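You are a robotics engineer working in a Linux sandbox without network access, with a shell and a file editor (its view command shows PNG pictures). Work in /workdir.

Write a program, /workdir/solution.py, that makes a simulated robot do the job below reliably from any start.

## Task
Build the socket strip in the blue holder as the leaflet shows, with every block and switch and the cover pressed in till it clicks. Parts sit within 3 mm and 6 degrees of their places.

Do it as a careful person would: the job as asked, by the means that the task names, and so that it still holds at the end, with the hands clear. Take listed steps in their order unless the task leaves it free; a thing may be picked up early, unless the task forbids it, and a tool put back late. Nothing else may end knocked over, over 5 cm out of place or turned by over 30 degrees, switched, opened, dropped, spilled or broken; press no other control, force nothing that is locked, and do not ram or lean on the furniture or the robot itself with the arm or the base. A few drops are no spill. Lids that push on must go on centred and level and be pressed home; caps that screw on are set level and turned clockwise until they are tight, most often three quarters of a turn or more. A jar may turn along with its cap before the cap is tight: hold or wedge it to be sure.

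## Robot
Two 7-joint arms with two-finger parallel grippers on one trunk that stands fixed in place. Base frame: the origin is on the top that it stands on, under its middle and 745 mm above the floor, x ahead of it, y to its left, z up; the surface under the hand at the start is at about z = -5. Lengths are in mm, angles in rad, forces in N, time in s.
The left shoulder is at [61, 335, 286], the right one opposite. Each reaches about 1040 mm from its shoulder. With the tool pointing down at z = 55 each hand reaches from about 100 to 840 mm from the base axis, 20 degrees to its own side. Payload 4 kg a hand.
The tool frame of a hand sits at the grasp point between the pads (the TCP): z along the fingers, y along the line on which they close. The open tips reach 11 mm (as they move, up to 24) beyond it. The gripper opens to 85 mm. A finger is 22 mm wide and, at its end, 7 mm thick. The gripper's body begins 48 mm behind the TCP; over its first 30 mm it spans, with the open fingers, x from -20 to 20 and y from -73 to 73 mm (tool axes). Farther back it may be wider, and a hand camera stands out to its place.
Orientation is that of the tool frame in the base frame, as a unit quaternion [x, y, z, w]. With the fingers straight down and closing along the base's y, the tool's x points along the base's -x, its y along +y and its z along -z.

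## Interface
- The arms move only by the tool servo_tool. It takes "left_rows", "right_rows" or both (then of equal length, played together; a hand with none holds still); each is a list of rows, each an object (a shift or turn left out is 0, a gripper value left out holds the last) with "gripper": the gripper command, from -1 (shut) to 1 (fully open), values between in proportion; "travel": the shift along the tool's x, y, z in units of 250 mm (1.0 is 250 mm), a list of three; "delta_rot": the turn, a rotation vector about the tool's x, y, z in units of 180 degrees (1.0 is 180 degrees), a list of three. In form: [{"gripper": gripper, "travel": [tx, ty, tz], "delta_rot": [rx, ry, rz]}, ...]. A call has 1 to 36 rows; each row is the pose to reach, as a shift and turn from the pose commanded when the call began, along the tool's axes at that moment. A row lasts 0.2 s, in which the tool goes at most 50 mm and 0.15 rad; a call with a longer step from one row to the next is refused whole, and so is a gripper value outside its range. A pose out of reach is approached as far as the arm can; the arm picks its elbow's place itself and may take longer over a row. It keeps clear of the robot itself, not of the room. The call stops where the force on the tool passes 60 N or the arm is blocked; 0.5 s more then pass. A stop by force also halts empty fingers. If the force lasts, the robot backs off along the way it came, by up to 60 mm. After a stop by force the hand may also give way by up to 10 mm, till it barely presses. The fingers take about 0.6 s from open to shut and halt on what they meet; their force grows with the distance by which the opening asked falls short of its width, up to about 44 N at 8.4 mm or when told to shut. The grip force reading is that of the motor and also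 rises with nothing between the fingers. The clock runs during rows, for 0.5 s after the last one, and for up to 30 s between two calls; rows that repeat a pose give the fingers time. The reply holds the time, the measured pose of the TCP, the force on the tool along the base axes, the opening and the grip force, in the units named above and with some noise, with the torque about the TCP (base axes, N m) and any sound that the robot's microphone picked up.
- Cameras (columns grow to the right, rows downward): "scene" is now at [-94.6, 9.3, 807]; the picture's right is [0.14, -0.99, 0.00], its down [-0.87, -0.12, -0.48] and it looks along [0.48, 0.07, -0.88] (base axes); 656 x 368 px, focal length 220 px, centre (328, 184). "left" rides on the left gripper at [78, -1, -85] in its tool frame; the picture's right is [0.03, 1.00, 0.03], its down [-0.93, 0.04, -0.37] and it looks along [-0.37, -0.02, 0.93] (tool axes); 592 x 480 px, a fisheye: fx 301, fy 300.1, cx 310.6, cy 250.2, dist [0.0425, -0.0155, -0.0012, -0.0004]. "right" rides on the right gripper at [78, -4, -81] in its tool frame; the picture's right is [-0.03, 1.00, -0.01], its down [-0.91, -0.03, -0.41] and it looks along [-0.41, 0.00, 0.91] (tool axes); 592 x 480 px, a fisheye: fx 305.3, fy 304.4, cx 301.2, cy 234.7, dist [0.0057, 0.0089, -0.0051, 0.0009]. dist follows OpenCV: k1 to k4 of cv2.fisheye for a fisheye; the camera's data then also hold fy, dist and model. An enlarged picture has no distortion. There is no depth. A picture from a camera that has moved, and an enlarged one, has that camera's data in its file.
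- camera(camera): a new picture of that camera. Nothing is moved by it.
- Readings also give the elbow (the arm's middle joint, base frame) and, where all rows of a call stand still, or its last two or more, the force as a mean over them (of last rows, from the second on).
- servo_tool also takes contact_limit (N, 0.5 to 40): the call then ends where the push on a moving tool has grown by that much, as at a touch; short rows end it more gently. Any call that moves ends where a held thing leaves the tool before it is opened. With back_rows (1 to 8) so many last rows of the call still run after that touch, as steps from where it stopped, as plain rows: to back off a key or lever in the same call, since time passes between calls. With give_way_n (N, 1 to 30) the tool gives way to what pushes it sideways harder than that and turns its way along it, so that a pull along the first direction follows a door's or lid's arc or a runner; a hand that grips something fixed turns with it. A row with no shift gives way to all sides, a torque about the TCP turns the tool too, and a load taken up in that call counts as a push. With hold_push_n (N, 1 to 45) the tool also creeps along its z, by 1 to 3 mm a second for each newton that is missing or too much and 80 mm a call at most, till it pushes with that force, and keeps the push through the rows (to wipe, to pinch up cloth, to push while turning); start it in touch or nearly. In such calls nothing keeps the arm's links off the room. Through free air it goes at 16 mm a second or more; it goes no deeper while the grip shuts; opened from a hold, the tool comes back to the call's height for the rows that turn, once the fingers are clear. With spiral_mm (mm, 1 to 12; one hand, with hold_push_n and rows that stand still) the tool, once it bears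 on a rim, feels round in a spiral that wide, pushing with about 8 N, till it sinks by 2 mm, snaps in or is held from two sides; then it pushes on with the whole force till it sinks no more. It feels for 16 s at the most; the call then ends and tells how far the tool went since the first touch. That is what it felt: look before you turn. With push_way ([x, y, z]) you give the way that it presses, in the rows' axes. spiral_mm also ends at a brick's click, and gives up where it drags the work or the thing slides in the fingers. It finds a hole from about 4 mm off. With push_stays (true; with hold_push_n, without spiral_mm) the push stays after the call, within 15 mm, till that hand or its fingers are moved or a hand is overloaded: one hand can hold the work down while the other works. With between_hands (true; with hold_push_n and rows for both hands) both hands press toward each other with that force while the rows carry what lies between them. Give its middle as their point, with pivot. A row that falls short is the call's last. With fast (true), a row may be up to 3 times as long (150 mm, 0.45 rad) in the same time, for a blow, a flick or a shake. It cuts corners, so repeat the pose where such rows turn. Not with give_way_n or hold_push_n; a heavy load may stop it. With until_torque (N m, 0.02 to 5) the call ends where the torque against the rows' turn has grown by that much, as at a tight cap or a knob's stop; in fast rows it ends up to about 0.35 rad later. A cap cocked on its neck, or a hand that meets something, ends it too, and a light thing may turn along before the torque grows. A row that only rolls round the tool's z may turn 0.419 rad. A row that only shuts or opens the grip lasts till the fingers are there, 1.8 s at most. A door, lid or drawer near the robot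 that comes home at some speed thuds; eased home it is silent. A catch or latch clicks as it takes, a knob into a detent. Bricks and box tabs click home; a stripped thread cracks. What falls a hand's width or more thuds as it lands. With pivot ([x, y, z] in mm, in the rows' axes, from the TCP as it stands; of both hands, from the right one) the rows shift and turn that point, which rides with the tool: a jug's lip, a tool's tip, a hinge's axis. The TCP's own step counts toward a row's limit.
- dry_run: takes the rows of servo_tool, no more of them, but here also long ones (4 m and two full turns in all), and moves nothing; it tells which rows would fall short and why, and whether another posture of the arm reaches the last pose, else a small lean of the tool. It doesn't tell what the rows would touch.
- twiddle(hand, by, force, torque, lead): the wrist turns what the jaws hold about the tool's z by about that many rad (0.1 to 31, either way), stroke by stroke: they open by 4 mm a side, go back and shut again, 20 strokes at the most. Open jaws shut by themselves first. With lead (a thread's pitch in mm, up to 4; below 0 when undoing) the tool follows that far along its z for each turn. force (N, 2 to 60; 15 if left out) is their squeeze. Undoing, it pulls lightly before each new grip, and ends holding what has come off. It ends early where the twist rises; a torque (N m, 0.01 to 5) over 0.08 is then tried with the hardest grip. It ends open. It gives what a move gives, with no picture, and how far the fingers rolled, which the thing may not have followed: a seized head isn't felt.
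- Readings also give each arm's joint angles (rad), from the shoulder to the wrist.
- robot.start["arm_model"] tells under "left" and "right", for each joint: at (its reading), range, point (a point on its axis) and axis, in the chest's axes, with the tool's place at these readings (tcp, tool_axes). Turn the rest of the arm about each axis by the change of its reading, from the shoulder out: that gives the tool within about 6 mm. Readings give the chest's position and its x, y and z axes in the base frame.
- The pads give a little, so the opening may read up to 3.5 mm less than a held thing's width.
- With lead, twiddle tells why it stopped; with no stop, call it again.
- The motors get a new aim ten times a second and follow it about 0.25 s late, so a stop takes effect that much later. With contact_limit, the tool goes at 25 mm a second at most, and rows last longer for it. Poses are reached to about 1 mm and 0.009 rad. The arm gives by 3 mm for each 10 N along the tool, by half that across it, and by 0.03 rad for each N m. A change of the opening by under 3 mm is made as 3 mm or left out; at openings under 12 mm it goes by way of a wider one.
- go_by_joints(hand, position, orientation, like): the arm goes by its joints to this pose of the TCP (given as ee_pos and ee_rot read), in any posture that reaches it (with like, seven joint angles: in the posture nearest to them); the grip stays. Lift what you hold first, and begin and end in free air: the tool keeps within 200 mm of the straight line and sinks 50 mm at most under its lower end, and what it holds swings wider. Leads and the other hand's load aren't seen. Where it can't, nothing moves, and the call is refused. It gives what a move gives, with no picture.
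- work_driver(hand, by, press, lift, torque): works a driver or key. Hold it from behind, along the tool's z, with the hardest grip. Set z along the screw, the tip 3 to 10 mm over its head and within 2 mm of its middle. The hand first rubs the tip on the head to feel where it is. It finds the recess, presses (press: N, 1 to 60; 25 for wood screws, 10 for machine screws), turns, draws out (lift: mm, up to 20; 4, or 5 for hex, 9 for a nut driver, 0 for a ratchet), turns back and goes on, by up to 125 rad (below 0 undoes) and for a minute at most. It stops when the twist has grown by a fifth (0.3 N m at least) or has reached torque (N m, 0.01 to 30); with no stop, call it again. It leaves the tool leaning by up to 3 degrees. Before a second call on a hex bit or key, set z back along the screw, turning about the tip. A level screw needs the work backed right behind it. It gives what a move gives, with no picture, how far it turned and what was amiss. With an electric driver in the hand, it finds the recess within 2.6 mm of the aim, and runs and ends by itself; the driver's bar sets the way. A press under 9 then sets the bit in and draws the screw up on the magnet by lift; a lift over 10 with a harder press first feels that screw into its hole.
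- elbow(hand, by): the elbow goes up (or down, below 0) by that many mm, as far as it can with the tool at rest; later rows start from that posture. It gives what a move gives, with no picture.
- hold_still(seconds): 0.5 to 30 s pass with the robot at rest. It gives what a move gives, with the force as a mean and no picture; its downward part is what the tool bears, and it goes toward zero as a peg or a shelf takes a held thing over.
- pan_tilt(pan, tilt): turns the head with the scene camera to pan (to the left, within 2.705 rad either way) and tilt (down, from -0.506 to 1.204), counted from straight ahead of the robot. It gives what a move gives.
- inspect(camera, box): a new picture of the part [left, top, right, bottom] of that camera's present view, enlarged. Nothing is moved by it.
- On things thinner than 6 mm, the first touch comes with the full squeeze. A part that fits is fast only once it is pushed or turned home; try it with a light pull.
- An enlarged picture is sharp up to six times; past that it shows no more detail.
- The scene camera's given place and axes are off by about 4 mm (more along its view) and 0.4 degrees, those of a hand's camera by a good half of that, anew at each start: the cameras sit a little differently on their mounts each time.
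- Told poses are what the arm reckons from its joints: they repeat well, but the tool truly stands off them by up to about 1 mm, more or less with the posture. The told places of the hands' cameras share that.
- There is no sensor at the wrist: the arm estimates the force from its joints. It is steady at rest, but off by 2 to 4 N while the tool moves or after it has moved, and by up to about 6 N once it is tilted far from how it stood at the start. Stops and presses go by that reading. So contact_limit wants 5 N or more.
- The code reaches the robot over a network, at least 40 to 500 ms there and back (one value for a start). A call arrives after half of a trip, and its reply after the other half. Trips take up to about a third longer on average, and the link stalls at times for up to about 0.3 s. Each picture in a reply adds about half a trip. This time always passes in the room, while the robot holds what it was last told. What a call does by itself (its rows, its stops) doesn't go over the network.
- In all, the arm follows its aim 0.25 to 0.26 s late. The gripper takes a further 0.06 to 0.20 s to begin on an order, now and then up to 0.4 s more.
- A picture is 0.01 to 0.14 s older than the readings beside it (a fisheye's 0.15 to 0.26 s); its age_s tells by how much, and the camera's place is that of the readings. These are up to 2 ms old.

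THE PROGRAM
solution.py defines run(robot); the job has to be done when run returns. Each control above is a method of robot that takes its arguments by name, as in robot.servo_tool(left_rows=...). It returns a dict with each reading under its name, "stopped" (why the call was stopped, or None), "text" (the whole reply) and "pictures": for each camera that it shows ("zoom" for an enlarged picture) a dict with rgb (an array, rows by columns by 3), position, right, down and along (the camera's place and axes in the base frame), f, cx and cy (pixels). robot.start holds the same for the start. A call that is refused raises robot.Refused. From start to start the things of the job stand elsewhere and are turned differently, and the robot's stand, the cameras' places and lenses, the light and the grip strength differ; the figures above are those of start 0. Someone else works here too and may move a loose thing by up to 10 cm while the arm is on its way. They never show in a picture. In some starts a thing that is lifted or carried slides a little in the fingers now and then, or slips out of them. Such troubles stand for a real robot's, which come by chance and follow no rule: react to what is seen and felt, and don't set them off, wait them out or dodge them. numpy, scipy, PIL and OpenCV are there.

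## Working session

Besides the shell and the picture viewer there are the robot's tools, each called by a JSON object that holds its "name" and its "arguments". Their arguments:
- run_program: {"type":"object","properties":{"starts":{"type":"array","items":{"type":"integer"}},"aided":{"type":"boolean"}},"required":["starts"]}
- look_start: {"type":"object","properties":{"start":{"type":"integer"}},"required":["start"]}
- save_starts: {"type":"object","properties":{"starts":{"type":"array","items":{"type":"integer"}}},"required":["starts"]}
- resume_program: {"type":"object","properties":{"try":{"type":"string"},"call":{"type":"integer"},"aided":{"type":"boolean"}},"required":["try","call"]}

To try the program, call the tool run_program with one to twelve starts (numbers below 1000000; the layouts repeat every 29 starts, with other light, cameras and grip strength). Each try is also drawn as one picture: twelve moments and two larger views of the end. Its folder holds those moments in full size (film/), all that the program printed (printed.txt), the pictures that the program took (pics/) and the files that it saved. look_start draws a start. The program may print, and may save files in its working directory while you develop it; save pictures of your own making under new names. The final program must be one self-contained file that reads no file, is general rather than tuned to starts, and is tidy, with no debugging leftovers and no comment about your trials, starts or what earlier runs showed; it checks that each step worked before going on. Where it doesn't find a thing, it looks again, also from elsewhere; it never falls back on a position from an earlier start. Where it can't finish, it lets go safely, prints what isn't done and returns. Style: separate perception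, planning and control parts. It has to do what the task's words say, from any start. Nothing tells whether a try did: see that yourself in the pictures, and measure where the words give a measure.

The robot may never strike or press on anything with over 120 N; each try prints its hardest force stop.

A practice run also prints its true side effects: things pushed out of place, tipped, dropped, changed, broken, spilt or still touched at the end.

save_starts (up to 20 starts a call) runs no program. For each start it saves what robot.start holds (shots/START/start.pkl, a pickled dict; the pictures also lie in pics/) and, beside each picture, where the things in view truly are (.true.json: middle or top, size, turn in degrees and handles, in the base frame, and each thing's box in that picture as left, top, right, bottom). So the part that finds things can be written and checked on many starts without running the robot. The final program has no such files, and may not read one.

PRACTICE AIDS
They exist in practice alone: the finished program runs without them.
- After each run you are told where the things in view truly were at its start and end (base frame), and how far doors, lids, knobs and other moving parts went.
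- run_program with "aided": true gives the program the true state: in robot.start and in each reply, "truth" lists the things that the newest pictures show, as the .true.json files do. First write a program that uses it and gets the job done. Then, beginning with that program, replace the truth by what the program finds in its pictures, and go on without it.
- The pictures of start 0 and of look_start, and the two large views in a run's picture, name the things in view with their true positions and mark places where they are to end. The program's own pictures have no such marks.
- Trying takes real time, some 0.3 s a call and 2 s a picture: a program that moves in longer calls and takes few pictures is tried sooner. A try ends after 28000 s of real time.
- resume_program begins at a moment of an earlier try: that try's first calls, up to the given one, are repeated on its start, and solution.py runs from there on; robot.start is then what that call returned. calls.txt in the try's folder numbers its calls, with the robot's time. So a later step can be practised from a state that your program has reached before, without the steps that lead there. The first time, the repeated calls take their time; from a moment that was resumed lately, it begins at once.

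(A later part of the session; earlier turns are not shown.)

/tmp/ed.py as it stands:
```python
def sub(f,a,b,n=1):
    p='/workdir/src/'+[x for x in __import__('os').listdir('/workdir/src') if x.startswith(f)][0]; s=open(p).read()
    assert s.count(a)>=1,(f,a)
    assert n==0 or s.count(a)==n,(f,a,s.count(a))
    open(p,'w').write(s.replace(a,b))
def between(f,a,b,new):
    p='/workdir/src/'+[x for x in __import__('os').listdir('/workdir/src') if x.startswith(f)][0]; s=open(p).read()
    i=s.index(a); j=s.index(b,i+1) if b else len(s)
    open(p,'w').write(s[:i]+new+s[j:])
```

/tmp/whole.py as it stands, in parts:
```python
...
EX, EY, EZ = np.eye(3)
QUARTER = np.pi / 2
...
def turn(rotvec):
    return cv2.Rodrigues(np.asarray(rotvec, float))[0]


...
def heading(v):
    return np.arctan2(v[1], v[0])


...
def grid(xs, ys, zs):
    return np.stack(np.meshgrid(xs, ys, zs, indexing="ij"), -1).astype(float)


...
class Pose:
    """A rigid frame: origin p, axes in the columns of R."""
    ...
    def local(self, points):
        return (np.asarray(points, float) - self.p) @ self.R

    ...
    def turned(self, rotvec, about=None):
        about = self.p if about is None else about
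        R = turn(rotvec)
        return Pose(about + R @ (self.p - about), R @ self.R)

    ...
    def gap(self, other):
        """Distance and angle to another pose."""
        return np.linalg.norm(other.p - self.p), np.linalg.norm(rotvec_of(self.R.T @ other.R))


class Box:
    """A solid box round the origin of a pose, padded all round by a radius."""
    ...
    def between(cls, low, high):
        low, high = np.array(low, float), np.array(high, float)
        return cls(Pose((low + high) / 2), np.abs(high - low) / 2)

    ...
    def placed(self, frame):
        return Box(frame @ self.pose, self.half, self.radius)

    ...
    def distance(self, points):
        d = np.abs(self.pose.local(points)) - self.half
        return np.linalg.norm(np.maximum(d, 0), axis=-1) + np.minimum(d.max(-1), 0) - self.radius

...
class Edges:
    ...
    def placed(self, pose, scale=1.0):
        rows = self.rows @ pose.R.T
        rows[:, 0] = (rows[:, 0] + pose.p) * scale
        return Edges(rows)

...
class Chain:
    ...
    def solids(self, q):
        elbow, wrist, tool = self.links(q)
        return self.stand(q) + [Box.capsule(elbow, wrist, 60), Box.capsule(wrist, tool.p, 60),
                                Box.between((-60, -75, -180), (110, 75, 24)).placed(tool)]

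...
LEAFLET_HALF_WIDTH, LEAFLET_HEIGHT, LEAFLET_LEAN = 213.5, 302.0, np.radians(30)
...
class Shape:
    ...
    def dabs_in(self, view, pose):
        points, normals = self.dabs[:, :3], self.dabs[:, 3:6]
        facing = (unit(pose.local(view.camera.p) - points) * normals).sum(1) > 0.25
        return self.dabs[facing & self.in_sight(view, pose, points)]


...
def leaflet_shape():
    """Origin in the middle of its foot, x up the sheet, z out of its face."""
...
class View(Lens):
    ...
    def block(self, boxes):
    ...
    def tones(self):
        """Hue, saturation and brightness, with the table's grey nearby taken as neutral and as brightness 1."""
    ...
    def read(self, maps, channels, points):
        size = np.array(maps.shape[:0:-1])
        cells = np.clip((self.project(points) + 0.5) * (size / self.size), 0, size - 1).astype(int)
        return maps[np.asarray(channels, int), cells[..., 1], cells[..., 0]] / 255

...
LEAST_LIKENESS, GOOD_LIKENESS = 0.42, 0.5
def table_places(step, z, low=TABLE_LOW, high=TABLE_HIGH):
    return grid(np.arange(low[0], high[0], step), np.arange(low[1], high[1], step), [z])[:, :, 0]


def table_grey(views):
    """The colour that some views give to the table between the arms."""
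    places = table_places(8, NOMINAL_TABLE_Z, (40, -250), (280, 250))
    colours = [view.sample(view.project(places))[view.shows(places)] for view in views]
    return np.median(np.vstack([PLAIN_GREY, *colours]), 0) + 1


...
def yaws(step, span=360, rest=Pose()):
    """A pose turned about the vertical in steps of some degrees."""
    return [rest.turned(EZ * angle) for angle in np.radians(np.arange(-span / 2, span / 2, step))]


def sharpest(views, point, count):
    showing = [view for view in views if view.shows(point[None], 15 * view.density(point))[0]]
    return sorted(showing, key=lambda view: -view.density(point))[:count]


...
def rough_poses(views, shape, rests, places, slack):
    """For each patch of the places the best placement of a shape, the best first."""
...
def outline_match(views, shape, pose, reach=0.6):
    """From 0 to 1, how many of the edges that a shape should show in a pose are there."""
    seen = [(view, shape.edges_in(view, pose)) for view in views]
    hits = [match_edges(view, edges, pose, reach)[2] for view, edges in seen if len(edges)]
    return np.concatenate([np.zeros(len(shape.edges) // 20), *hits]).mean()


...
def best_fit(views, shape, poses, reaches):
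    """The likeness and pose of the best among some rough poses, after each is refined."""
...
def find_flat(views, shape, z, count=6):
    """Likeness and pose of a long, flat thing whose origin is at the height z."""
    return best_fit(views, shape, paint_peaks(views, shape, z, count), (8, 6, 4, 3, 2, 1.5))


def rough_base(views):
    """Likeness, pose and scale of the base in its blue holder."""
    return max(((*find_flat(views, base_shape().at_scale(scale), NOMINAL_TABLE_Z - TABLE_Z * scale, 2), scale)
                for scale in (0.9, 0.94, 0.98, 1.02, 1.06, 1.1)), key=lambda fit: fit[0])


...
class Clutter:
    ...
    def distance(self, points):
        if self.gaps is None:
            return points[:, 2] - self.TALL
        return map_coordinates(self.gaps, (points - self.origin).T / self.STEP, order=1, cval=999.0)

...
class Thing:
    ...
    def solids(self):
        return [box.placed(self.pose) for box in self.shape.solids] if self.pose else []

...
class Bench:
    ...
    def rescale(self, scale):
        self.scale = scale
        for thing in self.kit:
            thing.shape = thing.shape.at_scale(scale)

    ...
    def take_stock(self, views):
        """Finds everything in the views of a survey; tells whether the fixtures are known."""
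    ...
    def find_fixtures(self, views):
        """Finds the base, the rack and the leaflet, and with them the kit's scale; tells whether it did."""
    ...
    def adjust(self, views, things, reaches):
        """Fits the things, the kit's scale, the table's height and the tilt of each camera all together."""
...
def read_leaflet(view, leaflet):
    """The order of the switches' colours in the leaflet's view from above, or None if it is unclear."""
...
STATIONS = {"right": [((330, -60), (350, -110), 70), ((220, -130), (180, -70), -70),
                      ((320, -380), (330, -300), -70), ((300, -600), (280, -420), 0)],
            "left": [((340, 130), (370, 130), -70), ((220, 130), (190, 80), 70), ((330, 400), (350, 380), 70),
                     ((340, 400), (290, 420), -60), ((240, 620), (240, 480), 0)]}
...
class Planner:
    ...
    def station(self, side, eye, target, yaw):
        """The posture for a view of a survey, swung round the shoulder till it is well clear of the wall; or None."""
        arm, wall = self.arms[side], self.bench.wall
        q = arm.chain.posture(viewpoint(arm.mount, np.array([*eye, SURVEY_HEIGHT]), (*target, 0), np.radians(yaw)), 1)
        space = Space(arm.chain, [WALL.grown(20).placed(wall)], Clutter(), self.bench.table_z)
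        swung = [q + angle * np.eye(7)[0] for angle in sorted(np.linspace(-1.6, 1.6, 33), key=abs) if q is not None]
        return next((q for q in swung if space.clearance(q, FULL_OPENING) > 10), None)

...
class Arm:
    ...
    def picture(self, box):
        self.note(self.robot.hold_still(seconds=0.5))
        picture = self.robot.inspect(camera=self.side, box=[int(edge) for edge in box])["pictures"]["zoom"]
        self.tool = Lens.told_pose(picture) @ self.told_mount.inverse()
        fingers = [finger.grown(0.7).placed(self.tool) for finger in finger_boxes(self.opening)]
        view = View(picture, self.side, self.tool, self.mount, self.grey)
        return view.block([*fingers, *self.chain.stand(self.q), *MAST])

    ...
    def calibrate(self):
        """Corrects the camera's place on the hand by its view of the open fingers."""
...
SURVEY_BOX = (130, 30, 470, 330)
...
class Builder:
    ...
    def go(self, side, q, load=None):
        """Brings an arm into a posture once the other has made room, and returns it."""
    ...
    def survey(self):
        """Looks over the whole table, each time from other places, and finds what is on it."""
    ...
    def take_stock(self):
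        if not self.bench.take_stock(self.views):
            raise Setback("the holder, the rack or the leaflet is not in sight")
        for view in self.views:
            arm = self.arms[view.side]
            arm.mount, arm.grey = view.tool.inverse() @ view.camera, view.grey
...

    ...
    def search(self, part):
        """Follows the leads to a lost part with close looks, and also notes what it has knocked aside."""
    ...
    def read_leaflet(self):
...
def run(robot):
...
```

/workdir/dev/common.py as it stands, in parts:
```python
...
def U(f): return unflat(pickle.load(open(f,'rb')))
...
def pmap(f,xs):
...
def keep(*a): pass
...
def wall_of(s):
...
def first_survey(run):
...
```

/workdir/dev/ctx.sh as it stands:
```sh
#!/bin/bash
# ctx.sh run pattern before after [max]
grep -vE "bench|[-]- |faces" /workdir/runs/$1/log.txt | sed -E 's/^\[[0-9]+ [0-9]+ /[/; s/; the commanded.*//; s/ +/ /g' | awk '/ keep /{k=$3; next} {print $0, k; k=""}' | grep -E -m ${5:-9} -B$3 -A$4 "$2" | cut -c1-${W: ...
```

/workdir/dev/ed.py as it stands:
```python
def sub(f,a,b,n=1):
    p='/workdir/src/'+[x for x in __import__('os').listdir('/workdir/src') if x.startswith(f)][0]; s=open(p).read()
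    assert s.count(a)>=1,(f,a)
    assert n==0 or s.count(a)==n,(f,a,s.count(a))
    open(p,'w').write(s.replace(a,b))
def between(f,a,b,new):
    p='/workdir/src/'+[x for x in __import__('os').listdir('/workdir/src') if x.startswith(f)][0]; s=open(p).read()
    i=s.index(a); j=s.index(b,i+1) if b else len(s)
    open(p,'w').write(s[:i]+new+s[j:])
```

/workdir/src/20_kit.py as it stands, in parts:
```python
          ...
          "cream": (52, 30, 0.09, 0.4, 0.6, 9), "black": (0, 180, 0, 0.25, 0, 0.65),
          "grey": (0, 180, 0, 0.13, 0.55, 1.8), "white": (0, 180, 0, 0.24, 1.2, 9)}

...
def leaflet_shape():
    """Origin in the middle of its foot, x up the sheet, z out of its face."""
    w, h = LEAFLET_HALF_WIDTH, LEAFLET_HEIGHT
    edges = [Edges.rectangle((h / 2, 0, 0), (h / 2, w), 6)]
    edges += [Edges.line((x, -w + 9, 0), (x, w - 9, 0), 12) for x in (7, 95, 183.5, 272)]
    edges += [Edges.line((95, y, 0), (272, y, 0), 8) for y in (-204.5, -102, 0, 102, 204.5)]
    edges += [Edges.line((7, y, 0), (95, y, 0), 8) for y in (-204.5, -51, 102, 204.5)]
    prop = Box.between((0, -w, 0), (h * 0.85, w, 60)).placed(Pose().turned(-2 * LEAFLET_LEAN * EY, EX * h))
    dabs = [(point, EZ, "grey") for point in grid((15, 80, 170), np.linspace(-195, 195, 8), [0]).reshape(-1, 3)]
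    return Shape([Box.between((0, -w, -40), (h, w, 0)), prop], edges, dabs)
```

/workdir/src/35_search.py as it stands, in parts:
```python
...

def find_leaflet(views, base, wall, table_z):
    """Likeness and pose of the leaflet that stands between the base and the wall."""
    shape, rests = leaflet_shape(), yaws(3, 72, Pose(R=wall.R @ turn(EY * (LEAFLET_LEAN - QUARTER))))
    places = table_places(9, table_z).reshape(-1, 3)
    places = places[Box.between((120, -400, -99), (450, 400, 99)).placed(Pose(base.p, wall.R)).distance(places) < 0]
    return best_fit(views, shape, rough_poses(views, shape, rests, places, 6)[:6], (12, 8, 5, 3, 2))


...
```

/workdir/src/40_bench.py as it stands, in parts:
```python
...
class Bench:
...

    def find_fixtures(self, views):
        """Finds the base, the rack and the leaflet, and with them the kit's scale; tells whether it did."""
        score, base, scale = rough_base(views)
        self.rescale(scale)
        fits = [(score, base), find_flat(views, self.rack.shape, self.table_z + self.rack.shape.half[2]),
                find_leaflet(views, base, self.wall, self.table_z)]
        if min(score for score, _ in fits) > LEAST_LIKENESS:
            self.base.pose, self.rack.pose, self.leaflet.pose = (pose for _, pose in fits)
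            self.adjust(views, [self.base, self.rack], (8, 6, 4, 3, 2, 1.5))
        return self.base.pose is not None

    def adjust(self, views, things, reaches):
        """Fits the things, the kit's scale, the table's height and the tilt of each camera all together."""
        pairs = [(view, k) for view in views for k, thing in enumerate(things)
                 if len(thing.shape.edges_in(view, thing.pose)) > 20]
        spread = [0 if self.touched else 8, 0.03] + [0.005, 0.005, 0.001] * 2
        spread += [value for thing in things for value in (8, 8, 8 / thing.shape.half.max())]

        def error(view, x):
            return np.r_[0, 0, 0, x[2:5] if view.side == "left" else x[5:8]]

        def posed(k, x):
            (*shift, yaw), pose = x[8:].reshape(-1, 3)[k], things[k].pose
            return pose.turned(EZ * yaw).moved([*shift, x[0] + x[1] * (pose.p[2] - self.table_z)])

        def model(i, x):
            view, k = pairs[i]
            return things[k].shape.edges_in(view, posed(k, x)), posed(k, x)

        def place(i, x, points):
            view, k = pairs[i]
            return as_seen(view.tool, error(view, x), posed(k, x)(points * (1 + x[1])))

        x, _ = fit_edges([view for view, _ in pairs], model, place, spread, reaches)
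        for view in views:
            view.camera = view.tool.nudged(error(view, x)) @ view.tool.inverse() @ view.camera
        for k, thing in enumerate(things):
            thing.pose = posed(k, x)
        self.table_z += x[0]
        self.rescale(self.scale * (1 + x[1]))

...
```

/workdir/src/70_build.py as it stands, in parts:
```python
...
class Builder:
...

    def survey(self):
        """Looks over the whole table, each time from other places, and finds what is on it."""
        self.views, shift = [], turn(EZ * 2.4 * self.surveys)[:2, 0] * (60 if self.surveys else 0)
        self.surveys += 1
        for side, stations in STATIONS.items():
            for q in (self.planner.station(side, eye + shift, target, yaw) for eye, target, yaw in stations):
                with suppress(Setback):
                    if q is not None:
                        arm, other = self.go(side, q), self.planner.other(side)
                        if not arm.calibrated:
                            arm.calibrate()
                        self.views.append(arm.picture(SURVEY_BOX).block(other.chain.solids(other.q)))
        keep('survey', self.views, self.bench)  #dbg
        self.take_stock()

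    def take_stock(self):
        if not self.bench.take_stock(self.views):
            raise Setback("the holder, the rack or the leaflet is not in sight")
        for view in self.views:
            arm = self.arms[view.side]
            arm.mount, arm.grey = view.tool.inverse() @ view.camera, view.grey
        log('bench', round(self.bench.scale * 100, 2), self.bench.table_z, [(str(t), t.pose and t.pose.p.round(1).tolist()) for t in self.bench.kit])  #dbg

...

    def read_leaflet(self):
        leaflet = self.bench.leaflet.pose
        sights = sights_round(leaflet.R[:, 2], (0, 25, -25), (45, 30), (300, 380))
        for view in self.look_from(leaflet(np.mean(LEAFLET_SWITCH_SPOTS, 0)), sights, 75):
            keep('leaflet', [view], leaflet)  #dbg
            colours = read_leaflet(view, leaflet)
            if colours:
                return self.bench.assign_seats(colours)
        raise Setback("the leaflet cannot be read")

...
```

View /tmp/m.png

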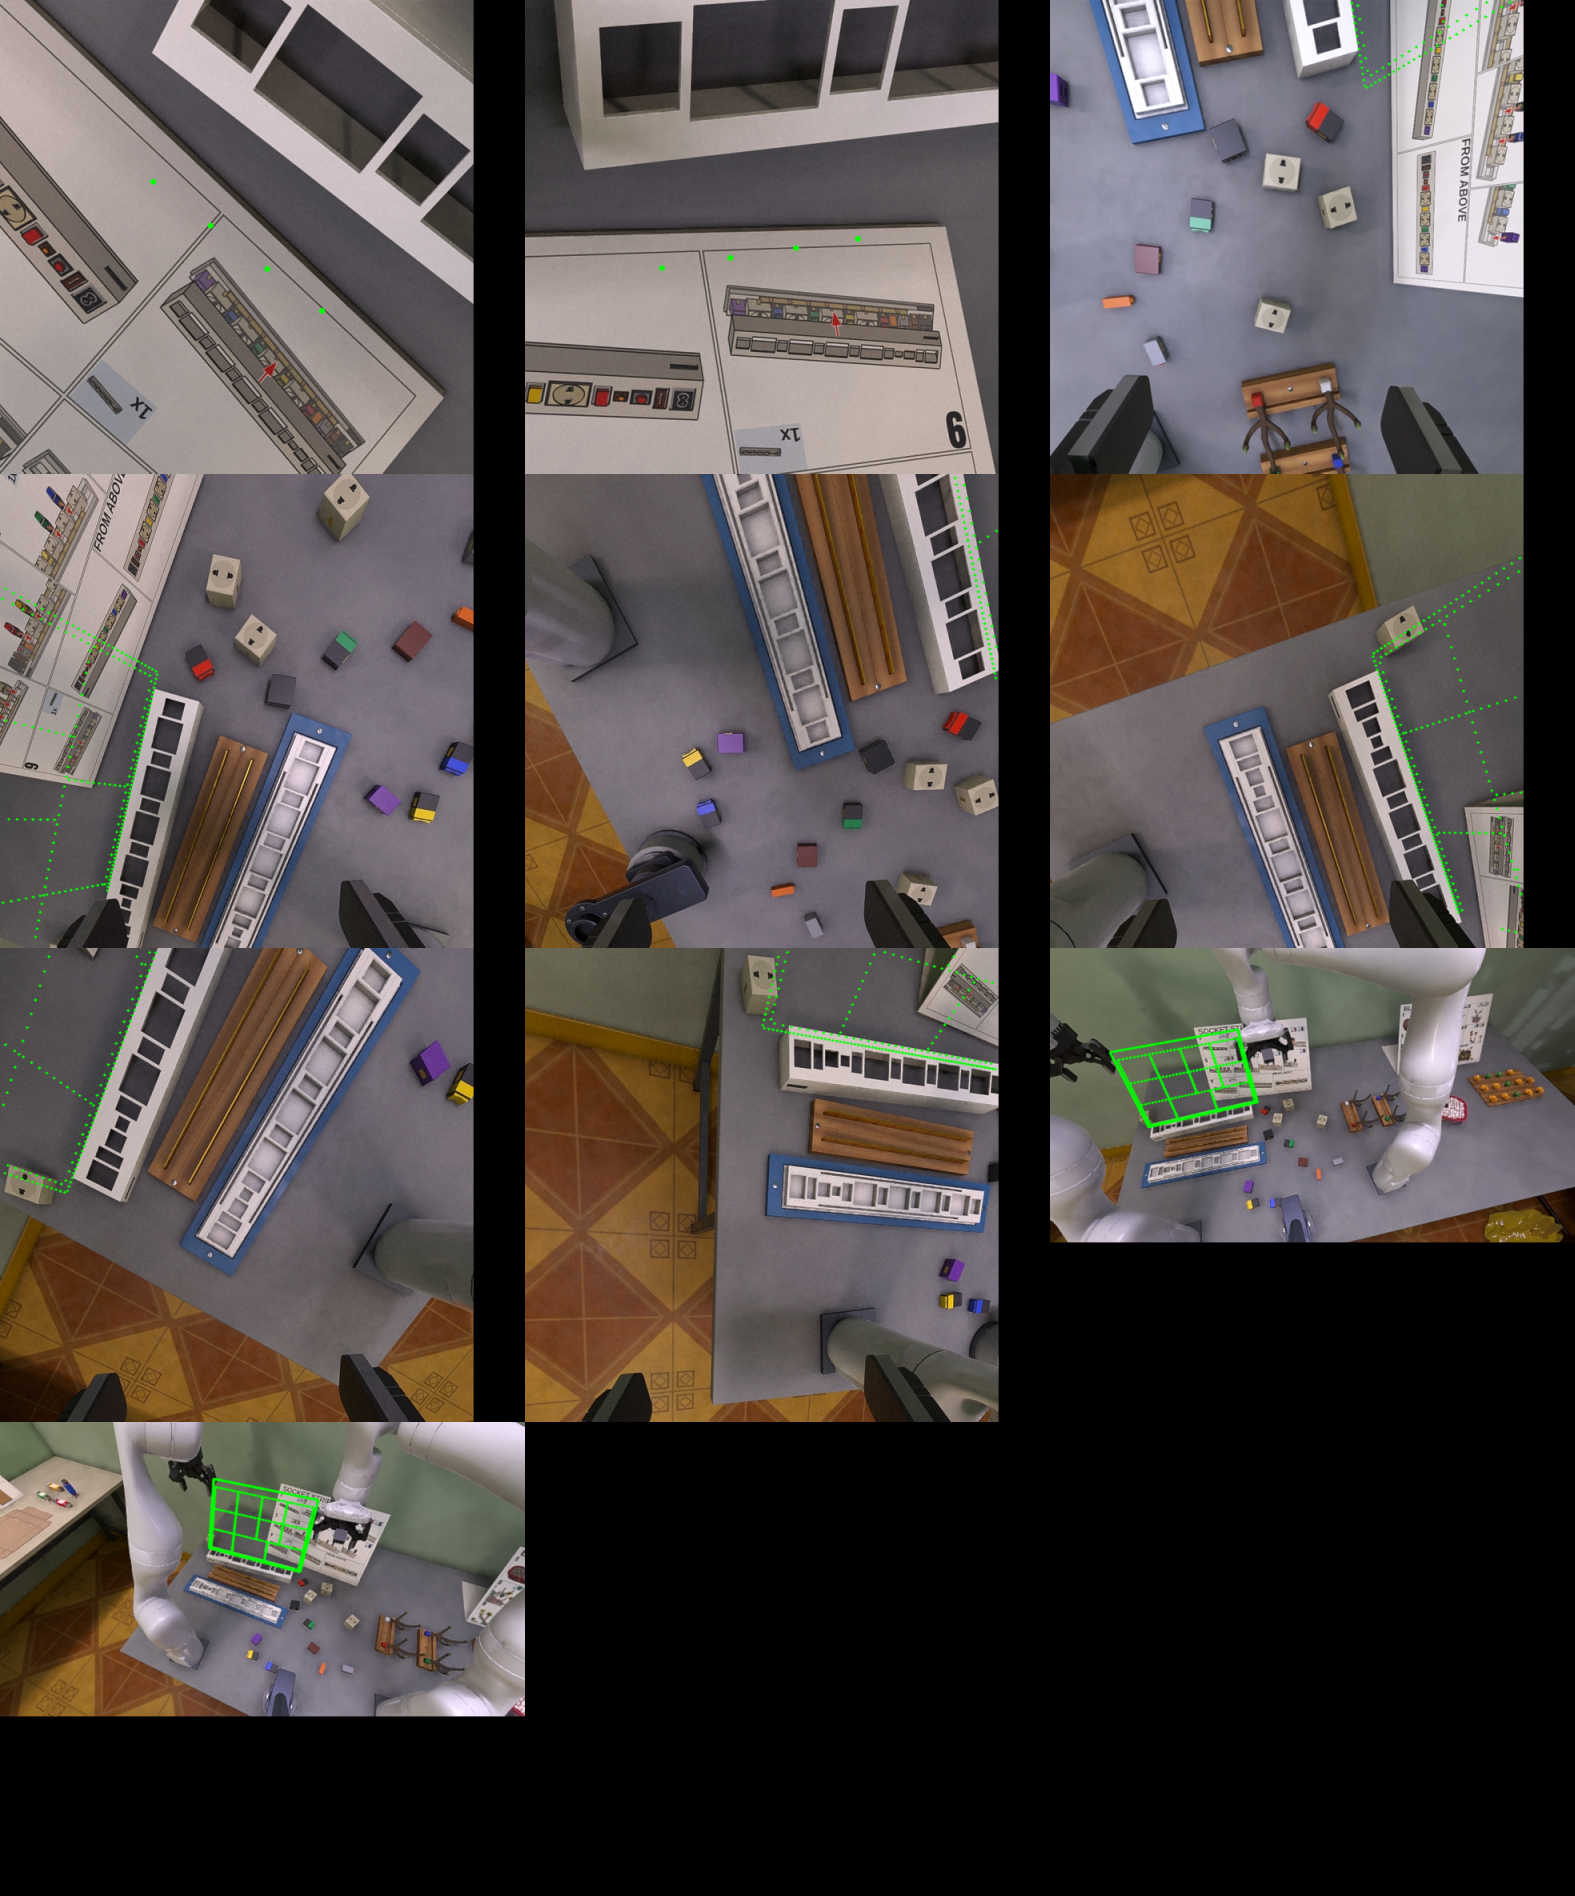

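```bash
cd /workdir && sed -n 1,150p src/30_vision.py; ls runs/*/k*survey.pkl | sed 's/\/k.*//' | sort -u | wc -l; nproc; df -h /workdir | tail -1
```

```text
# ======================================================================
# Perception: pictures and edge fitting
# ======================================================================

DIRECTIONS = 8
PLAIN_GREY = np.full(3, 128.0)
CLOSE_REACHES = (5, 3.5, 2.5, 1.5, 1, 0.6)


class Lens:
    """A camera (x right, y down, z along) with the optics of a picture."""

    def __init__(self, picture, camera):
        self.camera = camera
        self.f = np.array([picture["f"], picture.get("fy", picture["f"])], float)
        self.centre = np.array([picture["cx"], picture["cy"]], float) - 0.5
        self.dist = picture.get("dist") if picture.get("model") == "fisheye" else None
        self.size = np.array(np.shape(picture["rgb"])[1::-1])

    @staticmethod
    def told_pose(picture):
        u, _, vt = np.linalg.svd(np.array([picture[k] for k in ("right", "down", "along")]).T)
        return Pose(picture["position"], u @ vt)

    def project(self, points):
        local = self.camera.local(points)
        if self.dist is None:
            return local[..., :2] / np.maximum(local[..., 2:], 1.0) * self.f + self.centre
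        radius = np.linalg.norm(local[..., :2], axis=-1, keepdims=True) + 1e-9
        angle = np.arctan2(radius, local[..., 2:])
        bent = angle * (1 + sum(k * np.minimum(angle, 1.3) ** (2 * i + 2) for i, k in enumerate(self.dist)))
        return local[..., :2] / radius * bent * self.f + self.centre

    def within(self, pixels, border):
        return ((pixels >= border) & (pixels <= self.size - 1 - border)).all(-1)

    def density(self, point):
        """Pixels to a millimetre at this point."""
        return self.f[0] / max(self.camera.local(point)[2], 1.0)


class View(Lens):
    """An undistorted picture, with the depths at which known boxes block it; grey is the table's colour to its camera."""

    def __init__(self, picture, side, tool, mount, grey=PLAIN_GREY):
        super().__init__(picture, tool @ mount)
        self.side, self.tool, self.grey = side, tool, grey
        self.rgb = np.asarray(picture["rgb"], np.uint8)
        self.depths = np.full(self.size[::-1] // 2 + 1, np.inf, np.float32)
        self.softened = {}

    def block(self, boxes):
        for box in boxes:
            corners = box.corners()
            if self.camera.local(corners)[:, 2].max() < 1:
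                continue
            cells = np.clip(self.project(corners) / 2, 0, self.size // 2).astype(int)
            (left, top), (right, bottom) = cells.min(0), cells.max(0) + 1
            rays = (grid(range(left, right), range(top, bottom), [0.5])[:, :, 0] * 2 - [*self.centre, 0]) / [*self.f, 1]
            patch = self.depths[top:bottom, left:right]
            np.minimum(patch, box.entry(self.camera.p, rays @ self.camera.R.T).T, out=patch)
        return self

    def behind(self, boxes):
        """A copy of the view that is also blocked by these boxes."""
        view = copy(self)
        view.depths = self.depths.copy()
        return view.block(boxes)

    def shows(self, points, border=2):
        pixels, depths = self.project(points), (points - self.camera.p) @ self.camera.R[:, 2]
        u, v = np.moveaxis(np.clip(pixels / 2 + 0.5, 0, self.size // 2).astype(int), -1, 0)
        return self.within(pixels, border) & (depths < self.depths[v, u])

    def sample(self, pixels):
        """The colours at a two-dimensional array of pixels."""
        return np.float32(cv2.remap(self.rgb, np.float32(pixels), None, cv2.INTER_LINEAR, borderMode=cv2.BORDER_REPLICATE))

    def tones(self):
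        """Hue, saturation and brightness, with the table's grey nearby taken as neutral and as brightness 1."""
        rgb = cv2.GaussianBlur(np.float32(self.rgb), (0, 0), 0.7) + 1
        few = rgb[::4, ::4]
        lit, grey = few.max(-1) > 0.3 * np.percentile(few, 90), self.grey
        for tolerance in (0.08, 0.1):
            neutral = lit & ((few / grey).min(-1) > (1 - tolerance) * (few / grey).max(-1))
            grey = np.median(few[neutral], 0) if neutral.mean() > 0.03 else grey
        level, light = (few / grey).mean(-1), 1.0
        for tolerance in (0.45, 0.25):
            weight = 1.0 * (neutral & (np.abs(np.log(level / light)) < tolerance))
            light = (cv2.GaussianBlur(level * weight, (0, 0), 12) + 0.02) / (cv2.GaussianBlur(weight, (0, 0), 12) + 0.02)
        balanced = rgb / grey / cv2.resize(light, self.size)[..., None]
        return cv2.split(cv2.cvtColor(balanced.astype(np.float32), cv2.COLOR_RGB2HSV))

    @cached_property
    def bare(self):
        """A stack of one map that is 255 where the bare table shows."""
        _, saturation, brightness = self.tones()
        fine, coarse = (cv2.GaussianBlur(brightness, (0, 0), sigma) for sigma in (1, 3))
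        plain = (cv2.GaussianBlur(saturation, (0, 0), 1) < 0.15) & (fine > 0.5) & (fine < 1.35)
        plain &= np.abs(fine - coarse) < 0.05
        return cv2.morphologyEx(plain * np.uint8(255), cv2.MORPH_OPEN, disc(3))[None]

    def expanse(self, places):
        """Like bare, but only its largest patch and those at some places, which leaves out blank faces of things."""
        unblocked = cv2.resize(np.isinf(self.depths).astype(np.uint8), self.size)
        labels = cv2.connectedComponents(self.bare[0] * unblocked)[1][None]
        largest = np.bincount(labels.ravel(), minlength=2)[1:].argmax() + 1
        return self.bare * unblocked * np.isin(labels, [largest, *self.read(255 * labels, 0, places[self.shows(places)])])

    @cached_property
    def paints(self):
        """For each paint a map of how much each pixel looks like it, from 0 to 255."""
        hue, saturation, brightness = self.tones()
        maps = []
        for middle, tolerance, dull, vivid, dark, light in PAINTS.values():
            excess = [(np.abs((hue - middle + 180) % 360 - 180) - tolerance) / 10,
                      (dull - saturation) / (0.6 * dull + 0.01), (saturation - vivid) / 0.12,
                      (dark - brightness) / 0.3, (brightness - light) / 0.3]
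            maps.append(np.uint8(255 * np.prod([np.clip(1 - e, 0, 1) for e in excess], 0)))
        return np.array(maps)

    def slopes(self):
        """For each direction a map of how clearly an edge faces that way, from 0 to 255."""
        smooth = cv2.GaussianBlur(np.log(np.float32(self.rgb) + 40), (0, 0), 1.0)
        dx, dy = (cv2.Sobel(smooth, -1, *order, scale=0.125) for order in ((1, 0), (0, 1)))
        xx, xy, yy = (dx * dx).sum(-1), (dx * dy).sum(-1), (dy * dy).sum(-1)
        for angle in np.float32(np.arange(DIRECTIONS) * np.pi / DIRECTIONS):
            across = xx * np.cos(angle) ** 2 + xy * np.sin(2 * angle) + yy * np.sin(angle) ** 2
            yield np.uint8(255 * (across / (xx + yy + 0.01 ** 2)) ** 4)

    def evidence(self, slack):
        """Paint and edge maps in one stack of half the size, softened so that they forgive a miss by slack pixels."""
        slack = max(1, int(round(slack)))
        if slack not in self.softened:
            maps = [*self.paints, *(cv2.dilate(slope, disc((slack + 1) // 2)) for slope in self.slopes())]
            self.softened = {slack: np.array([cv2.resize(cv2.GaussianBlur(m, (0, 0), 0.5 * slack), self.size // 2)
                                              for m in maps])}
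        return self.softened[slack]

    def read(self, maps, channels, points):
        size = np.array(maps.shape[:0:-1])
        cells = np.clip((self.project(points) + 0.5) * (size / self.size), 0, size - 1).astype(int)
        return maps[np.asarray(channels, int), cells[..., 1], cells[..., 0]] / 255

    def sweep(self, maps, channels, points, shifts):
        """What the maps hold at each of the points (rows) under each of the shifts (columns)."""
        rows, columns = maps.shape[1:]
        optics = np.vstack([np.column_stack([np.diag(self.f), self.centre + 0.5]) * columns / self.size[0], EZ])
        u, v, w = np.float32(optics @ self.camera.local(points).T)[..., None] + np.float32(
            optics @ (shifts @ self.camera.R).T)[:, None]
104
2
/dev/vda        252G   31G   51G  38% /
```

```bash
cd /workdir && cat > dev/leaftest.py <<'E'
exec(open('/workdir/dev/common.py').read())
import re
def log(*a): pass
def prep(run):
    V=first_survey(run); txt=open(f'/workdir/runs/{run}/log.txt').read()
    for view in V: view.grey = table_grey([o for o in V if o.side == view.side])
    m=re.search(r"\('base', \[(.*?)\]",txt); base=Pose(eval('('+m.group(1)+')'))
    m=re.findall(r" wall \S+ \[(.*?)\] (\S+)",txt)
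    wall=Pose([float(x) for x in m[-1][0].split()]).turned(EZ*np.radians(float(m[-1][1]))) if m else wall_of(run.split('start')[1])
    lf=sorted(glob.glob(f'/workdir/runs/{run}/k*leaflet.pkl')); old=U(lf[0])['extra'] if lf else Pose()
    return V,base,wall,old
def f(run):
    try: V,base,wall,old=prep(run)
    except Exception as e: return
    t=time.time()
    shape, rests = leaflet_shape(), yaws(3, 72, Pose(R=wall.R @ turn(EY * (LEAFLET_LEAN - QUARTER))))
    places = table_places(9, -5).reshape(-1, 3)
    places = places[Box.between((120, -400, -99), (450, 400, 99)).placed(Pose(base.p, wall.R)).distance(places) < 0]
    out=[]
    for k,p in enumerate(rough_poses(V, shape, rests, places, 6)[:14]):
        s,pose=best_fit(V,shape,[p],(12, 8, 5, 3, 2)); ch=sharpest(V,pose.p,5)
        br=np.concatenate([[]]+[v.read(v.tones()[2][None]*255,0,pose(shape.dabs_in(v,pose)[:,:3])) for v in ch]) if k<3 or s>.45 else [0]
        out.append((round(float(s),2),k,int(pose.gap(old)[0]),round(float(outline_match(ch,shape,pose)),2),np.percentile(br,[20,50,80]).round(1).tolist() if len(br) else None))
    out.sort(reverse=True); oth=[o for o in out if abs(o[2]-out[0][2])>15]
    print(run,wall.local(old.p)[:2].round(),(wall.local(old.p)-wall.local(base.p))[:2].round(),round(np.degrees(heading(-wall.R.T@old.R[:,2]))),out[0],oth[:1],flush=True)
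if __name__=='__main__': pmap(f,sys.argv[1:])
E
timeout 570 python dev/leaftest.py 054_start134 $(cd runs; ls -d 054_start1[23][0-35-9] 051_* 049_*) 2>&1 | tail -40
```

```text
054_start134 [-264.  294.] [216.  12.] 4 (0.55, 8, 149, 0.6, [1.0, 1.4, 1.9]) [(0.42, 0, 0, 0.45, [0.9, 1.0, 1.1])]
049_start100 [-169.  147.] [ 296. -129.] 0 (0.68, 0, 0, 0.85, [1.4, 1.7, 1.9]) [(0.55, 1, 18, 0.66, [1.3, 1.7, 1.9])]
049_start102 [-242.   46.] [ 251. -163.] -1 (0.77, 0, 0, 0.76, [1.1, 1.3, 1.6]) [(0.53, 5, 105, 0.56, [1.0, 1.1, 1.2])]
049_start101 [-248.   90.] [ 241. -141.] -2 (0.89, 1, 0, 0.91, [1.2, 1.4, 1.6]) [(0.66, 6, 43, 0.68, [1.0, 1.2, 1.6])]
049_start104 [-231.  215.] [ 260. -198.] -4 (0.74, 1, 0, 0.75, [1.1, 1.1, 1.2]) [(0.54, 9, 27, 0.55, [0.8, 1.0, 1.1])]
049_start103 [-201.   90.] [ 271. -190.] -2 (0.86, 1, 0, 0.86, [1.1, 1.1, 1.4]) [(0.62, 7, 59, 0.62, [1.0, 1.1, 1.3])]
049_start106 [-246.   16.] [ 250. -224.] 6 (0.87, 0, 0, 0.9, [1.0, 1.1, 1.2]) [(0.6, 9, 102, 0.64, [0.9, 1.1, 1.2])]
049_start105 [-212.   58.] [ 261. -225.] -4 (0.86, 0, 0, 0.87, [1.1, 1.2, 1.5]) [(0.65, 10, 55, 0.63, [1.1, 1.1, 1.4])]
049_start107 [-220.   70.] [ 270. -114.] 4 (0.86, 6, 0, 0.87, [1.1, 1.2, 1.2]) [(0.61, 4, 41, 0.62, [1.0, 1.1, 1.2])]
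049_start108 [-202.   77.] [ 279. -189.] -5 (0.83, 1, 0, 0.85, [1.1, 1.1, 1.2]) [(0.66, 4, 54, 0.66, [1.1, 1.1, 1.2])]
049_start109 [-241.   90.] [ 253. -196.] 1 (0.82, 0, 0, 0.83, [1.1, 1.1, 1.3]) [(0.63, 8, 60, 0.64, [1.0, 1.1, 1.2])]
049_start110 [-191.  -99.] [ 294. -237.] 0 (0.74, 1, 11, 0.75, [1.1, 1.2, 1.4]) [(0.62, 3, 98, 0.63, [1.1, 1.2, 1.3])]
051_start112 [-200.  211.] [ 279. -169.] -2 (0.84, 0, 0, 0.85, [1.1, 1.1, 1.2]) [(0.66, 9, 22, 0.67, [1.1, 1.1, 1.2])]
049_start111 [-225.   75.] [ 263. -119.] -8 (0.9, 2, 0, 0.88, [1.1, 1.3, 1.6]) [(0.65, 5, 39, 0.65, [1.1, 1.2, 1.5])]
051_start113 [-224.   50.] [ 258. -227.] 3 (0.85, 0, 0, 0.86, [1.0, 1.1, 1.2]) [(0.65, 2, 59, 0.66, [0.9, 1.1, 1.2])]
051_start114 [-227.   36.] [ 268. -132.] 8 (0.87, 5, 0, 0.88, [1.1, 1.2, 1.2]) [(0.64, 3, 26, 0.65, [1.0, 1.1, 1.2])]
051_start116 [-198.  227.] [ 276. -165.] -4 (0.83, 0, 0, 0.85, [1.1, 1.1, 1.2]) [(0.65, 2, 108, 0.65, [1.1, 1.1, 1.1])]
051_start115 [-224.  256.] [ 256. -150.] 2 (0.85, 0, 0, 0.87, [1.0, 1.1, 1.2]) [(0.62, 6, 104, 0.63, [1.0, 1.1, 1.2])]
051_start118 [-195.  194.] [ 268. -205.] -1 (0.83, 2, 0, 0.85, [1.1, 1.1, 1.1]) [(0.63, 3, 16, 0.63, [1.1, 1.1, 1.1])]
051_start117 [-225.  201.] [ 260. -199.] 9 (0.81, 0, 2, 0.82, [0.9, 1.1, 1.1]) [(0.6, 6, 18, 0.61, [0.9, 1.0, 1.1])]
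051_start119 [-204.  179.] [ 277. -197.] -4 (0.79, 2, 0, 0.8, [1.1, 1.1, 1.1]) [(0.69, 13, 18, 0.7, [1.0, 1.1, 1.1])]
051_start120 [-245.   86.] [ 235. -165.] -6 (0.79, 0, 0, 0.82, [1.1, 1.2, 1.7]) [(0.58, 4, 58, 0.61, [1.0, 1.1, 1.7])]
051_start121 [-206.  -67.] [ 279. -189.] 2 (0.87, 0, 0, 0.88, [1.1, 1.2, 1.2]) [(0.66, 5, 101, 0.67, [1.0, 1.1, 1.2])]
051_start122 [-215.   39.] [ 268. -241.] 2 (0.81, 0, 2, 0.81, [1.1, 1.2, 1.3]) [(0.59, 6, 60, 0.61, [1.1, 1.2, 1.3])]
051_start123 [-194.   21.] [ 291. -158.] -3 (0.67, 0, 0, 0.87, [1.2, 1.8, 2.0]) [(0.63, 3, 102, 0.59, [1.0, 1.3, 1.8])]
054_start125 [-204.  -17.] [ 279. -223.] -5 (0.87, 0, 2, 0.86, [1.1, 1.2, 1.3]) [(0.62, 4, 97, 0.64, [1.0, 1.2, 1.4])]
054_start126 [-216.  162.] [ 262. -245.] 1 (0.82, 0, 0, 0.86, [1.1, 1.4, 1.7]) [(0.63, 3, 97, 0.66, [1.0, 1.3, 1.6])]
054_start127 [-206.   14.] [ 281. -186.] -3 (0.73, 0, 0, 0.74, [1.1, 1.3, 1.6]) [(0.6, 9, 109, 0.64, [1.1, 1.1, 1.2])]
054_start128 [-221.  109.] [ 273. -157.] -2 (0.81, 1, 0, 0.9, [1.1, 1.5, 1.8]) [(0.56, 3, 102, 0.59, [1.0, 1.1, 1.7])]
054_start129 [-189.  145.] [ 298. -131.] 0 (0.87, 0, 0, 0.91, [1.1, 1.2, 1.3]) [(0.64, 4, 36, 0.65, [1.1, 1.2, 1.2])]
054_start130 [-247.   89.] [ 241. -141.] -2 (0.88, 1, 0, 0.9, [1.0, 1.1, 1.4]) [(0.69, 4, 101, 0.7, [0.9, 1.1, 1.2])]
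054_start131 [-242.   47.] [ 251. -162.] -2 (0.79, 0, 0, 0.82, [1.1, 1.1, 1.2]) [(0.61, 3, 24, 0.63, [1.0, 1.1, 1.2])]
054_start132 [-201.   88.] [ 271. -192.] -1 (0.78, 0, 0, 0.79, [1.0, 1.1, 1.2]) [(0.58, 8, 111, 0.59, [0.9, 1.1, 1.1])]
054_start135 [-235.   16.] [ 250. -223.] 6 (0.89, 0, 0, 0.9, [1.1, 1.1, 1.1]) [(0.61, 3, 43, 0.64, [1.1, 1.1, 1.1])]
```

```bash
cd /workdir && cat > /tmp/e.py <<'E'
exec(open('/workdir/dev/ed.py').read())
sub('20','dabs = [(point, EZ, "grey") for point in grid((15, 80, 170)','dabs = [(point, EZ, "paper") for point in grid((15, 80, 170)')
sub('20','''          "grey": (0, 180, 0, 0.13, 0.55, 1.8), "white": (0, 180, 0, 0.24, 1.2, 9)}''','''          "grey": (0, 180, 0, 0.13, 0.55, 1.8), "white": (0, 180, 0, 0.24, 1.2, 9), "paper": (0, 180, 0, 0.13, 1.1, 9)}''')
E
python /tmp/e.py; grep -n '"wall"\|"cream"\|"brass"\|"wood"' src/*.py | cut -c1-150; timeout 570 python dev/leaftest.py 054_start134 $(cd runs; ls -d 054_start1[23][0-35-9] 051_* 049_*) 2>&1 | tail -40 | sed 's/\[[-0-9. ]*\] \[[-0-9. ]*\]//'
```

```text
src/20_kit.py:10:               "switch": "black", "outlet": "cream", "charger": "purple"}
src/20_kit.py:28:          "brown": (11, 17, 0.18, 1, 0.25, 1.2), "wood": (32, 13, 0.3, 1, 0.5, 9),
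src/20_kit.py:29:          "brass": (50, 12, 0.6, 1, 0.1, 9), "wall": (120, 35, 0.09, 1, 0, 9),
src/20_kit.py:30:          "cream": (52, 30, 0.09, 0.4, 0.6, 9), "black": (0, 180, 0, 0.25, 0, 0.65),
src/20_kit.py:172:    dabs = [((x, side, z), EY * side, "brass") for x, side, z in product(np.linspace(-124, 124, 9), (1, -1), (7, -5))]
src/20_kit.py:178:    dabs = [((x, y, top), EZ, "wood") for x, y in product(np.linspace(-138, 138, 12), (28, -28))]
src/38_clutter.py:35:        grey, white, wall = (paint_cover(views, list(PAINTS).index(paint), places) for paint in ("grey", "white", "wall"))
054_start134  4 (0.81, 1, 240, 0.84, [1.5, 1.9, 2.0]) [(0.6, 3, 186, 0.63, [1.3, 1.9, 2.0])]
049_start100  0 (0.8, 0, 0, 0.85, [1.4, 1.7, 1.9]) [(0.59, 2, 23, 0.63, [1.2, 1.6, 1.9])]
049_start101  -2 (0.87, 1, 0, 0.91, [1.2, 1.4, 1.6]) [(0.6, 5, 43, 0.68, [1.0, 1.2, 1.6])]
049_start102  -1 (0.71, 1, 1, 0.76, [1.1, 1.3, 1.6]) [(0.47, 5, 51, 0.52, [1.0, 1.2, 1.6])]
049_start104  -4 (0.69, 0, 1, 0.75, [1.1, 1.1, 1.1]) [(0.49, 2, 106, 0.55, [1.0, 1.1, 1.1])]
049_start103  -2 (0.79, 1, 3, 0.88, [1.1, 1.1, 1.4]) [(0.56, 13, 59, 0.62, [1.0, 1.1, 1.3])]
049_start106  6 (0.8, 0, 0, 0.9, [1.0, 1.1, 1.2]) [(0.53, 5, 51, 0.63, [1.0, 1.1, 1.2])]
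049_start105  -4 (0.82, 0, 0, 0.87, [1.1, 1.2, 1.5]) [(0.58, 10, 55, 0.63, [1.1, 1.1, 1.4])]
049_start108  -5 (0.8, 0, 0, 0.85, [1.1, 1.1, 1.2]) [(0.62, 2, 54, 0.66, [1.1, 1.1, 1.2])]
049_start107  4 (0.81, 8, 0, 0.87, [1.1, 1.2, 1.2]) [(0.55, 3, 41, 0.62, [1.0, 1.1, 1.2])]
049_start109  1 (0.76, 0, 0, 0.83, [1.1, 1.1, 1.3]) [(0.56, 6, 55, 0.63, [1.1, 1.1, 1.4])]
049_start110  0 (0.74, 1, 11, 0.75, [1.1, 1.2, 1.4]) [(0.59, 2, 62, 0.62, [1.1, 1.2, 1.3])]
051_start112  -2 (0.81, 0, 0, 0.85, [1.1, 1.1, 1.2]) [(0.66, 2, 54, 0.69, [1.1, 1.1, 1.2])]
049_start111  -8 (0.86, 5, 0, 0.88, [1.1, 1.3, 1.6]) [(0.62, 4, 44, 0.66, [1.1, 1.2, 1.5])]
051_start114  8 (0.86, 5, 0, 0.88, [1.1, 1.2, 1.2]) [(0.59, 2, 53, 0.65, [1.1, 1.2, 1.2])]
051_start113  3 (0.75, 1, 0, 0.86, [1.0, 1.1, 1.2]) [(0.56, 5, 59, 0.63, [1.0, 1.1, 1.2])]
051_start115  2 (0.74, 0, 2, 0.87, [1.0, 1.1, 1.2]) [(0.51, 7, 113, 0.6, [1.0, 1.1, 1.2])]
051_start116  -4 (0.8, 0, 0, 0.85, [1.1, 1.1, 1.2]) [(0.61, 1, 54, 0.65, [1.1, 1.1, 1.1])]
051_start117  9 (0.62, 0, 2, 0.82, [0.9, 1.1, 1.1]) [(0.46, 5, 108, 0.58, [1.0, 1.1, 1.1])]
051_start118  -1 (0.78, 0, 0, 0.85, [1.1, 1.1, 1.1]) [(0.51, 2, 70, 0.57, [1.1, 1.1, 1.1])]
051_start119  -4 (0.75, 0, 0, 0.8, [1.1, 1.1, 1.1]) [(0.58, 7, 48, 0.65, [1.1, 1.1, 1.1])]
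051_start120  -6 (0.75, 0, 0, 0.82, [1.1, 1.2, 1.7]) [(0.53, 2, 58, 0.61, [1.0, 1.1, 1.7])]
051_start121  2 (0.82, 1, 3, 0.87, [1.1, 1.2, 1.2]) [(0.6, 3, 46, 0.67, [1.1, 1.1, 1.2])]
051_start122  2 (0.73, 0, 2, 0.81, [1.1, 1.2, 1.3]) [(0.54, 3, 60, 0.61, [1.1, 1.2, 1.3])]
051_start123  -3 (0.82, 0, 0, 0.87, [1.2, 1.8, 2.0]) [(0.54, 1, 39, 0.6, [1.1, 1.6, 2.0])]
054_start125  -5 (0.83, 0, 0, 0.85, [1.1, 1.2, 1.3]) [(0.58, 3, 63, 0.62, [1.1, 1.2, 1.4])]
054_start126  1 (0.8, 1, 0, 0.86, [1.1, 1.4, 1.7]) [(0.61, 12, 95, 0.67, [1.0, 1.3, 1.6])]
054_start127  -3 (0.71, 1, 2, 0.73, [1.1, 1.3, 1.6]) [(0.55, 4, 106, 0.61, [1.1, 1.1, 1.2])]
054_start128  -2 (0.83, 1, 0, 0.9, [1.1, 1.5, 1.8]) [(0.57, 6, 57, 0.62, [1.1, 1.4, 1.8])]
054_start129  0 (0.83, 0, 0, 0.91, [1.1, 1.2, 1.3]) [(0.57, 3, 53, 0.62, [1.1, 1.1, 1.2])]
054_start130  -2 (0.8, 1, 0, 0.9, [1.0, 1.1, 1.4]) [(0.57, 3, 56, 0.65, [1.0, 1.1, 1.3])]
054_start131  -2 (0.73, 0, 0, 0.82, [1.1, 1.1, 1.2]) [(0.52, 2, 46, 0.6, [1.0, 1.1, 1.2])]
054_start132  -1 (0.7, 2, 0, 0.8, [1.1, 1.1, 1.2]) [(0.48, 5, 57, 0.57, [1.0, 1.1, 1.2])]
054_start135  6 (0.82, 0, 0, 0.9, [1.1, 1.1, 1.1]) [(0.55, 1, 43, 0.64, [1.1, 1.1, 1.1])]
```

```bash
cd /workdir && cat > /tmp/e.py <<'E'
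exec(open('/workdir/dev/ed.py').read())
sub('20','"paper": (0, 180, 0, 0.13, 1.1, 9)','"paper": (0, 180, 0, 0.15, 1, 9)')
sub('35','rough_poses(views, shape, rests, places, 6)[:6]','rough_poses(views, shape, rests, places, 6)[:24]')
between('70','    def survey(self):','    def take_stock(self):','''    def survey(self):
        self.look_round()
        self.take_stock()

    def look_round(self):
        """Takes views of the whole table, each time from other places."""
        self.views, shift = [], turn(EZ * 2.4 * self.surveys)[:2, 0] * (60 if self.surveys else 0)
        self.surveys += 1
        for side, stations in STATIONS.items():
            for q in (self.planner.station(side, eye + shift, target, yaw) for eye, target, yaw in stations):
                with suppress(Setback):
                    if q is not None:
                        arm, other = self.go(side, q), self.planner.other(side)
                        if not arm.calibrated:
                            arm.calibrate()
                        self.views.append(arm.picture(SURVEY_BOX).block(other.chain.solids(other.q)))
        keep('survey', self.views, self.bench)  #dbg

''')
sub('70','''    def read_leaflet(self):
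        leaflet = self.bench.leaflet.pose
''','''    def read_leaflet(self):
        if self.bench.in_doubt:
            self.look_round()
            self.bench.find_leaflet(self.views, self.bench.base.pose)
            self.take_stock()
        leaflet = self.bench.leaflet.pose
''')
between('40','    def find_fixtures(self, views):','    def adjust(','''    def find_fixtures(self, views):
        """Finds the base, the rack and the leaflet, and with them the kit's scale; tells whether it did."""
        base_score, base, scale = rough_base(views)
        self.rescale(scale)
        rack_score, rack = find_flat(views, self.rack.shape, self.table_z + self.rack.shape.half[2])
        if min(base_score, rack_score) > LEAST_LIKENESS and self.find_leaflet(views, base):
            self.base.pose, self.rack.pose = base, rack
            self.adjust(views, [self.base, self.rack], (8, 6, 4, 3, 2, 1.5))
        return self.base.pose is not None

    def find_leaflet(self, views, base):
        score, pose = leaflet_sighting(views, base, self.wall, self.table_z)
        if score > LEAST_LIKENESS:
            self.leaflet.pose = pose
        return score > LEAST_LIKENESS

''')
sub('35','def find_leaflet(','def leaflet_sighting(')
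E
python /tmp/e.py; sed -i 's/\[:14\]/[:24]/' dev/leaftest.py; (timeout 1500 python dev/leaftest.py 054_start134 $(cd runs; ls */k*survey.pkl | sed 's/\/k.*//' | sort -u | grep -vE "^0(54|51|49)") 2>&1 | sed 's/\[[-0-9. ]*\] \[[-0-9. ]*\]//; s/, \[[0-9., ]*\]//g' > /tmp/leaf.txt &) ; W=180 dev/ctx.sh 054_start127 "held thing left the tool" 12 40 3 | sed -n 45,140p
```

```text
[c350] strays 1586 [] k022drop
[c366] strays 602 [] k023drop
[c382] strays 1323 [] k024drop
[c398] strays 870 [] k025drop
[c415] strays 201 [] k026drop
[c431] strays 1246 [] k027drop
[c447] strays 941 [] k028drop
[c463] strays 385 [] k029drop
[c479] strays 941 [] k030drop
[c495] strays 517 [] k031drop
[c511] strays 1792 [] k032drop
[c527] strays 143 [] k033drop
[c543] strays 345 [] k034drop
[c559] strays 484 [] k035drop
[c575] strays 95 [] k036drop
[c591] strays 2555 [] k037drop
[c607] strays 820 [] k038drop
[c623] strays 2469 [] k039drop
[c639] strays 1647 [] k040drop
[c655] strays 56 [] k041drop
[c667] strays 414 [] k042drop
[c683] strays 2441 [] k043drop
[c699] strays 1028 [] k044drop
[c711] strays 287 [] k045drop
[c727] strays 490 [] k046drop
[c743] strays 90 [] k047drop
[c759] strays 1226 [] k048drop
[c775] strays 84 [] k049drop
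[c783] strays 304 [] k050drop
[c799] strays 367 [] k051drop
[c815] strays 6 [] k052drop
[c831] strays 1297 [] k053drop
[c847] strays 193 [] k054drop
[c859] strays 2392 [] k055drop
[c875] strays 0 [] k056drop
[c891] strays 571 [] k057drop
[c907] strays 464 [] k058drop
```

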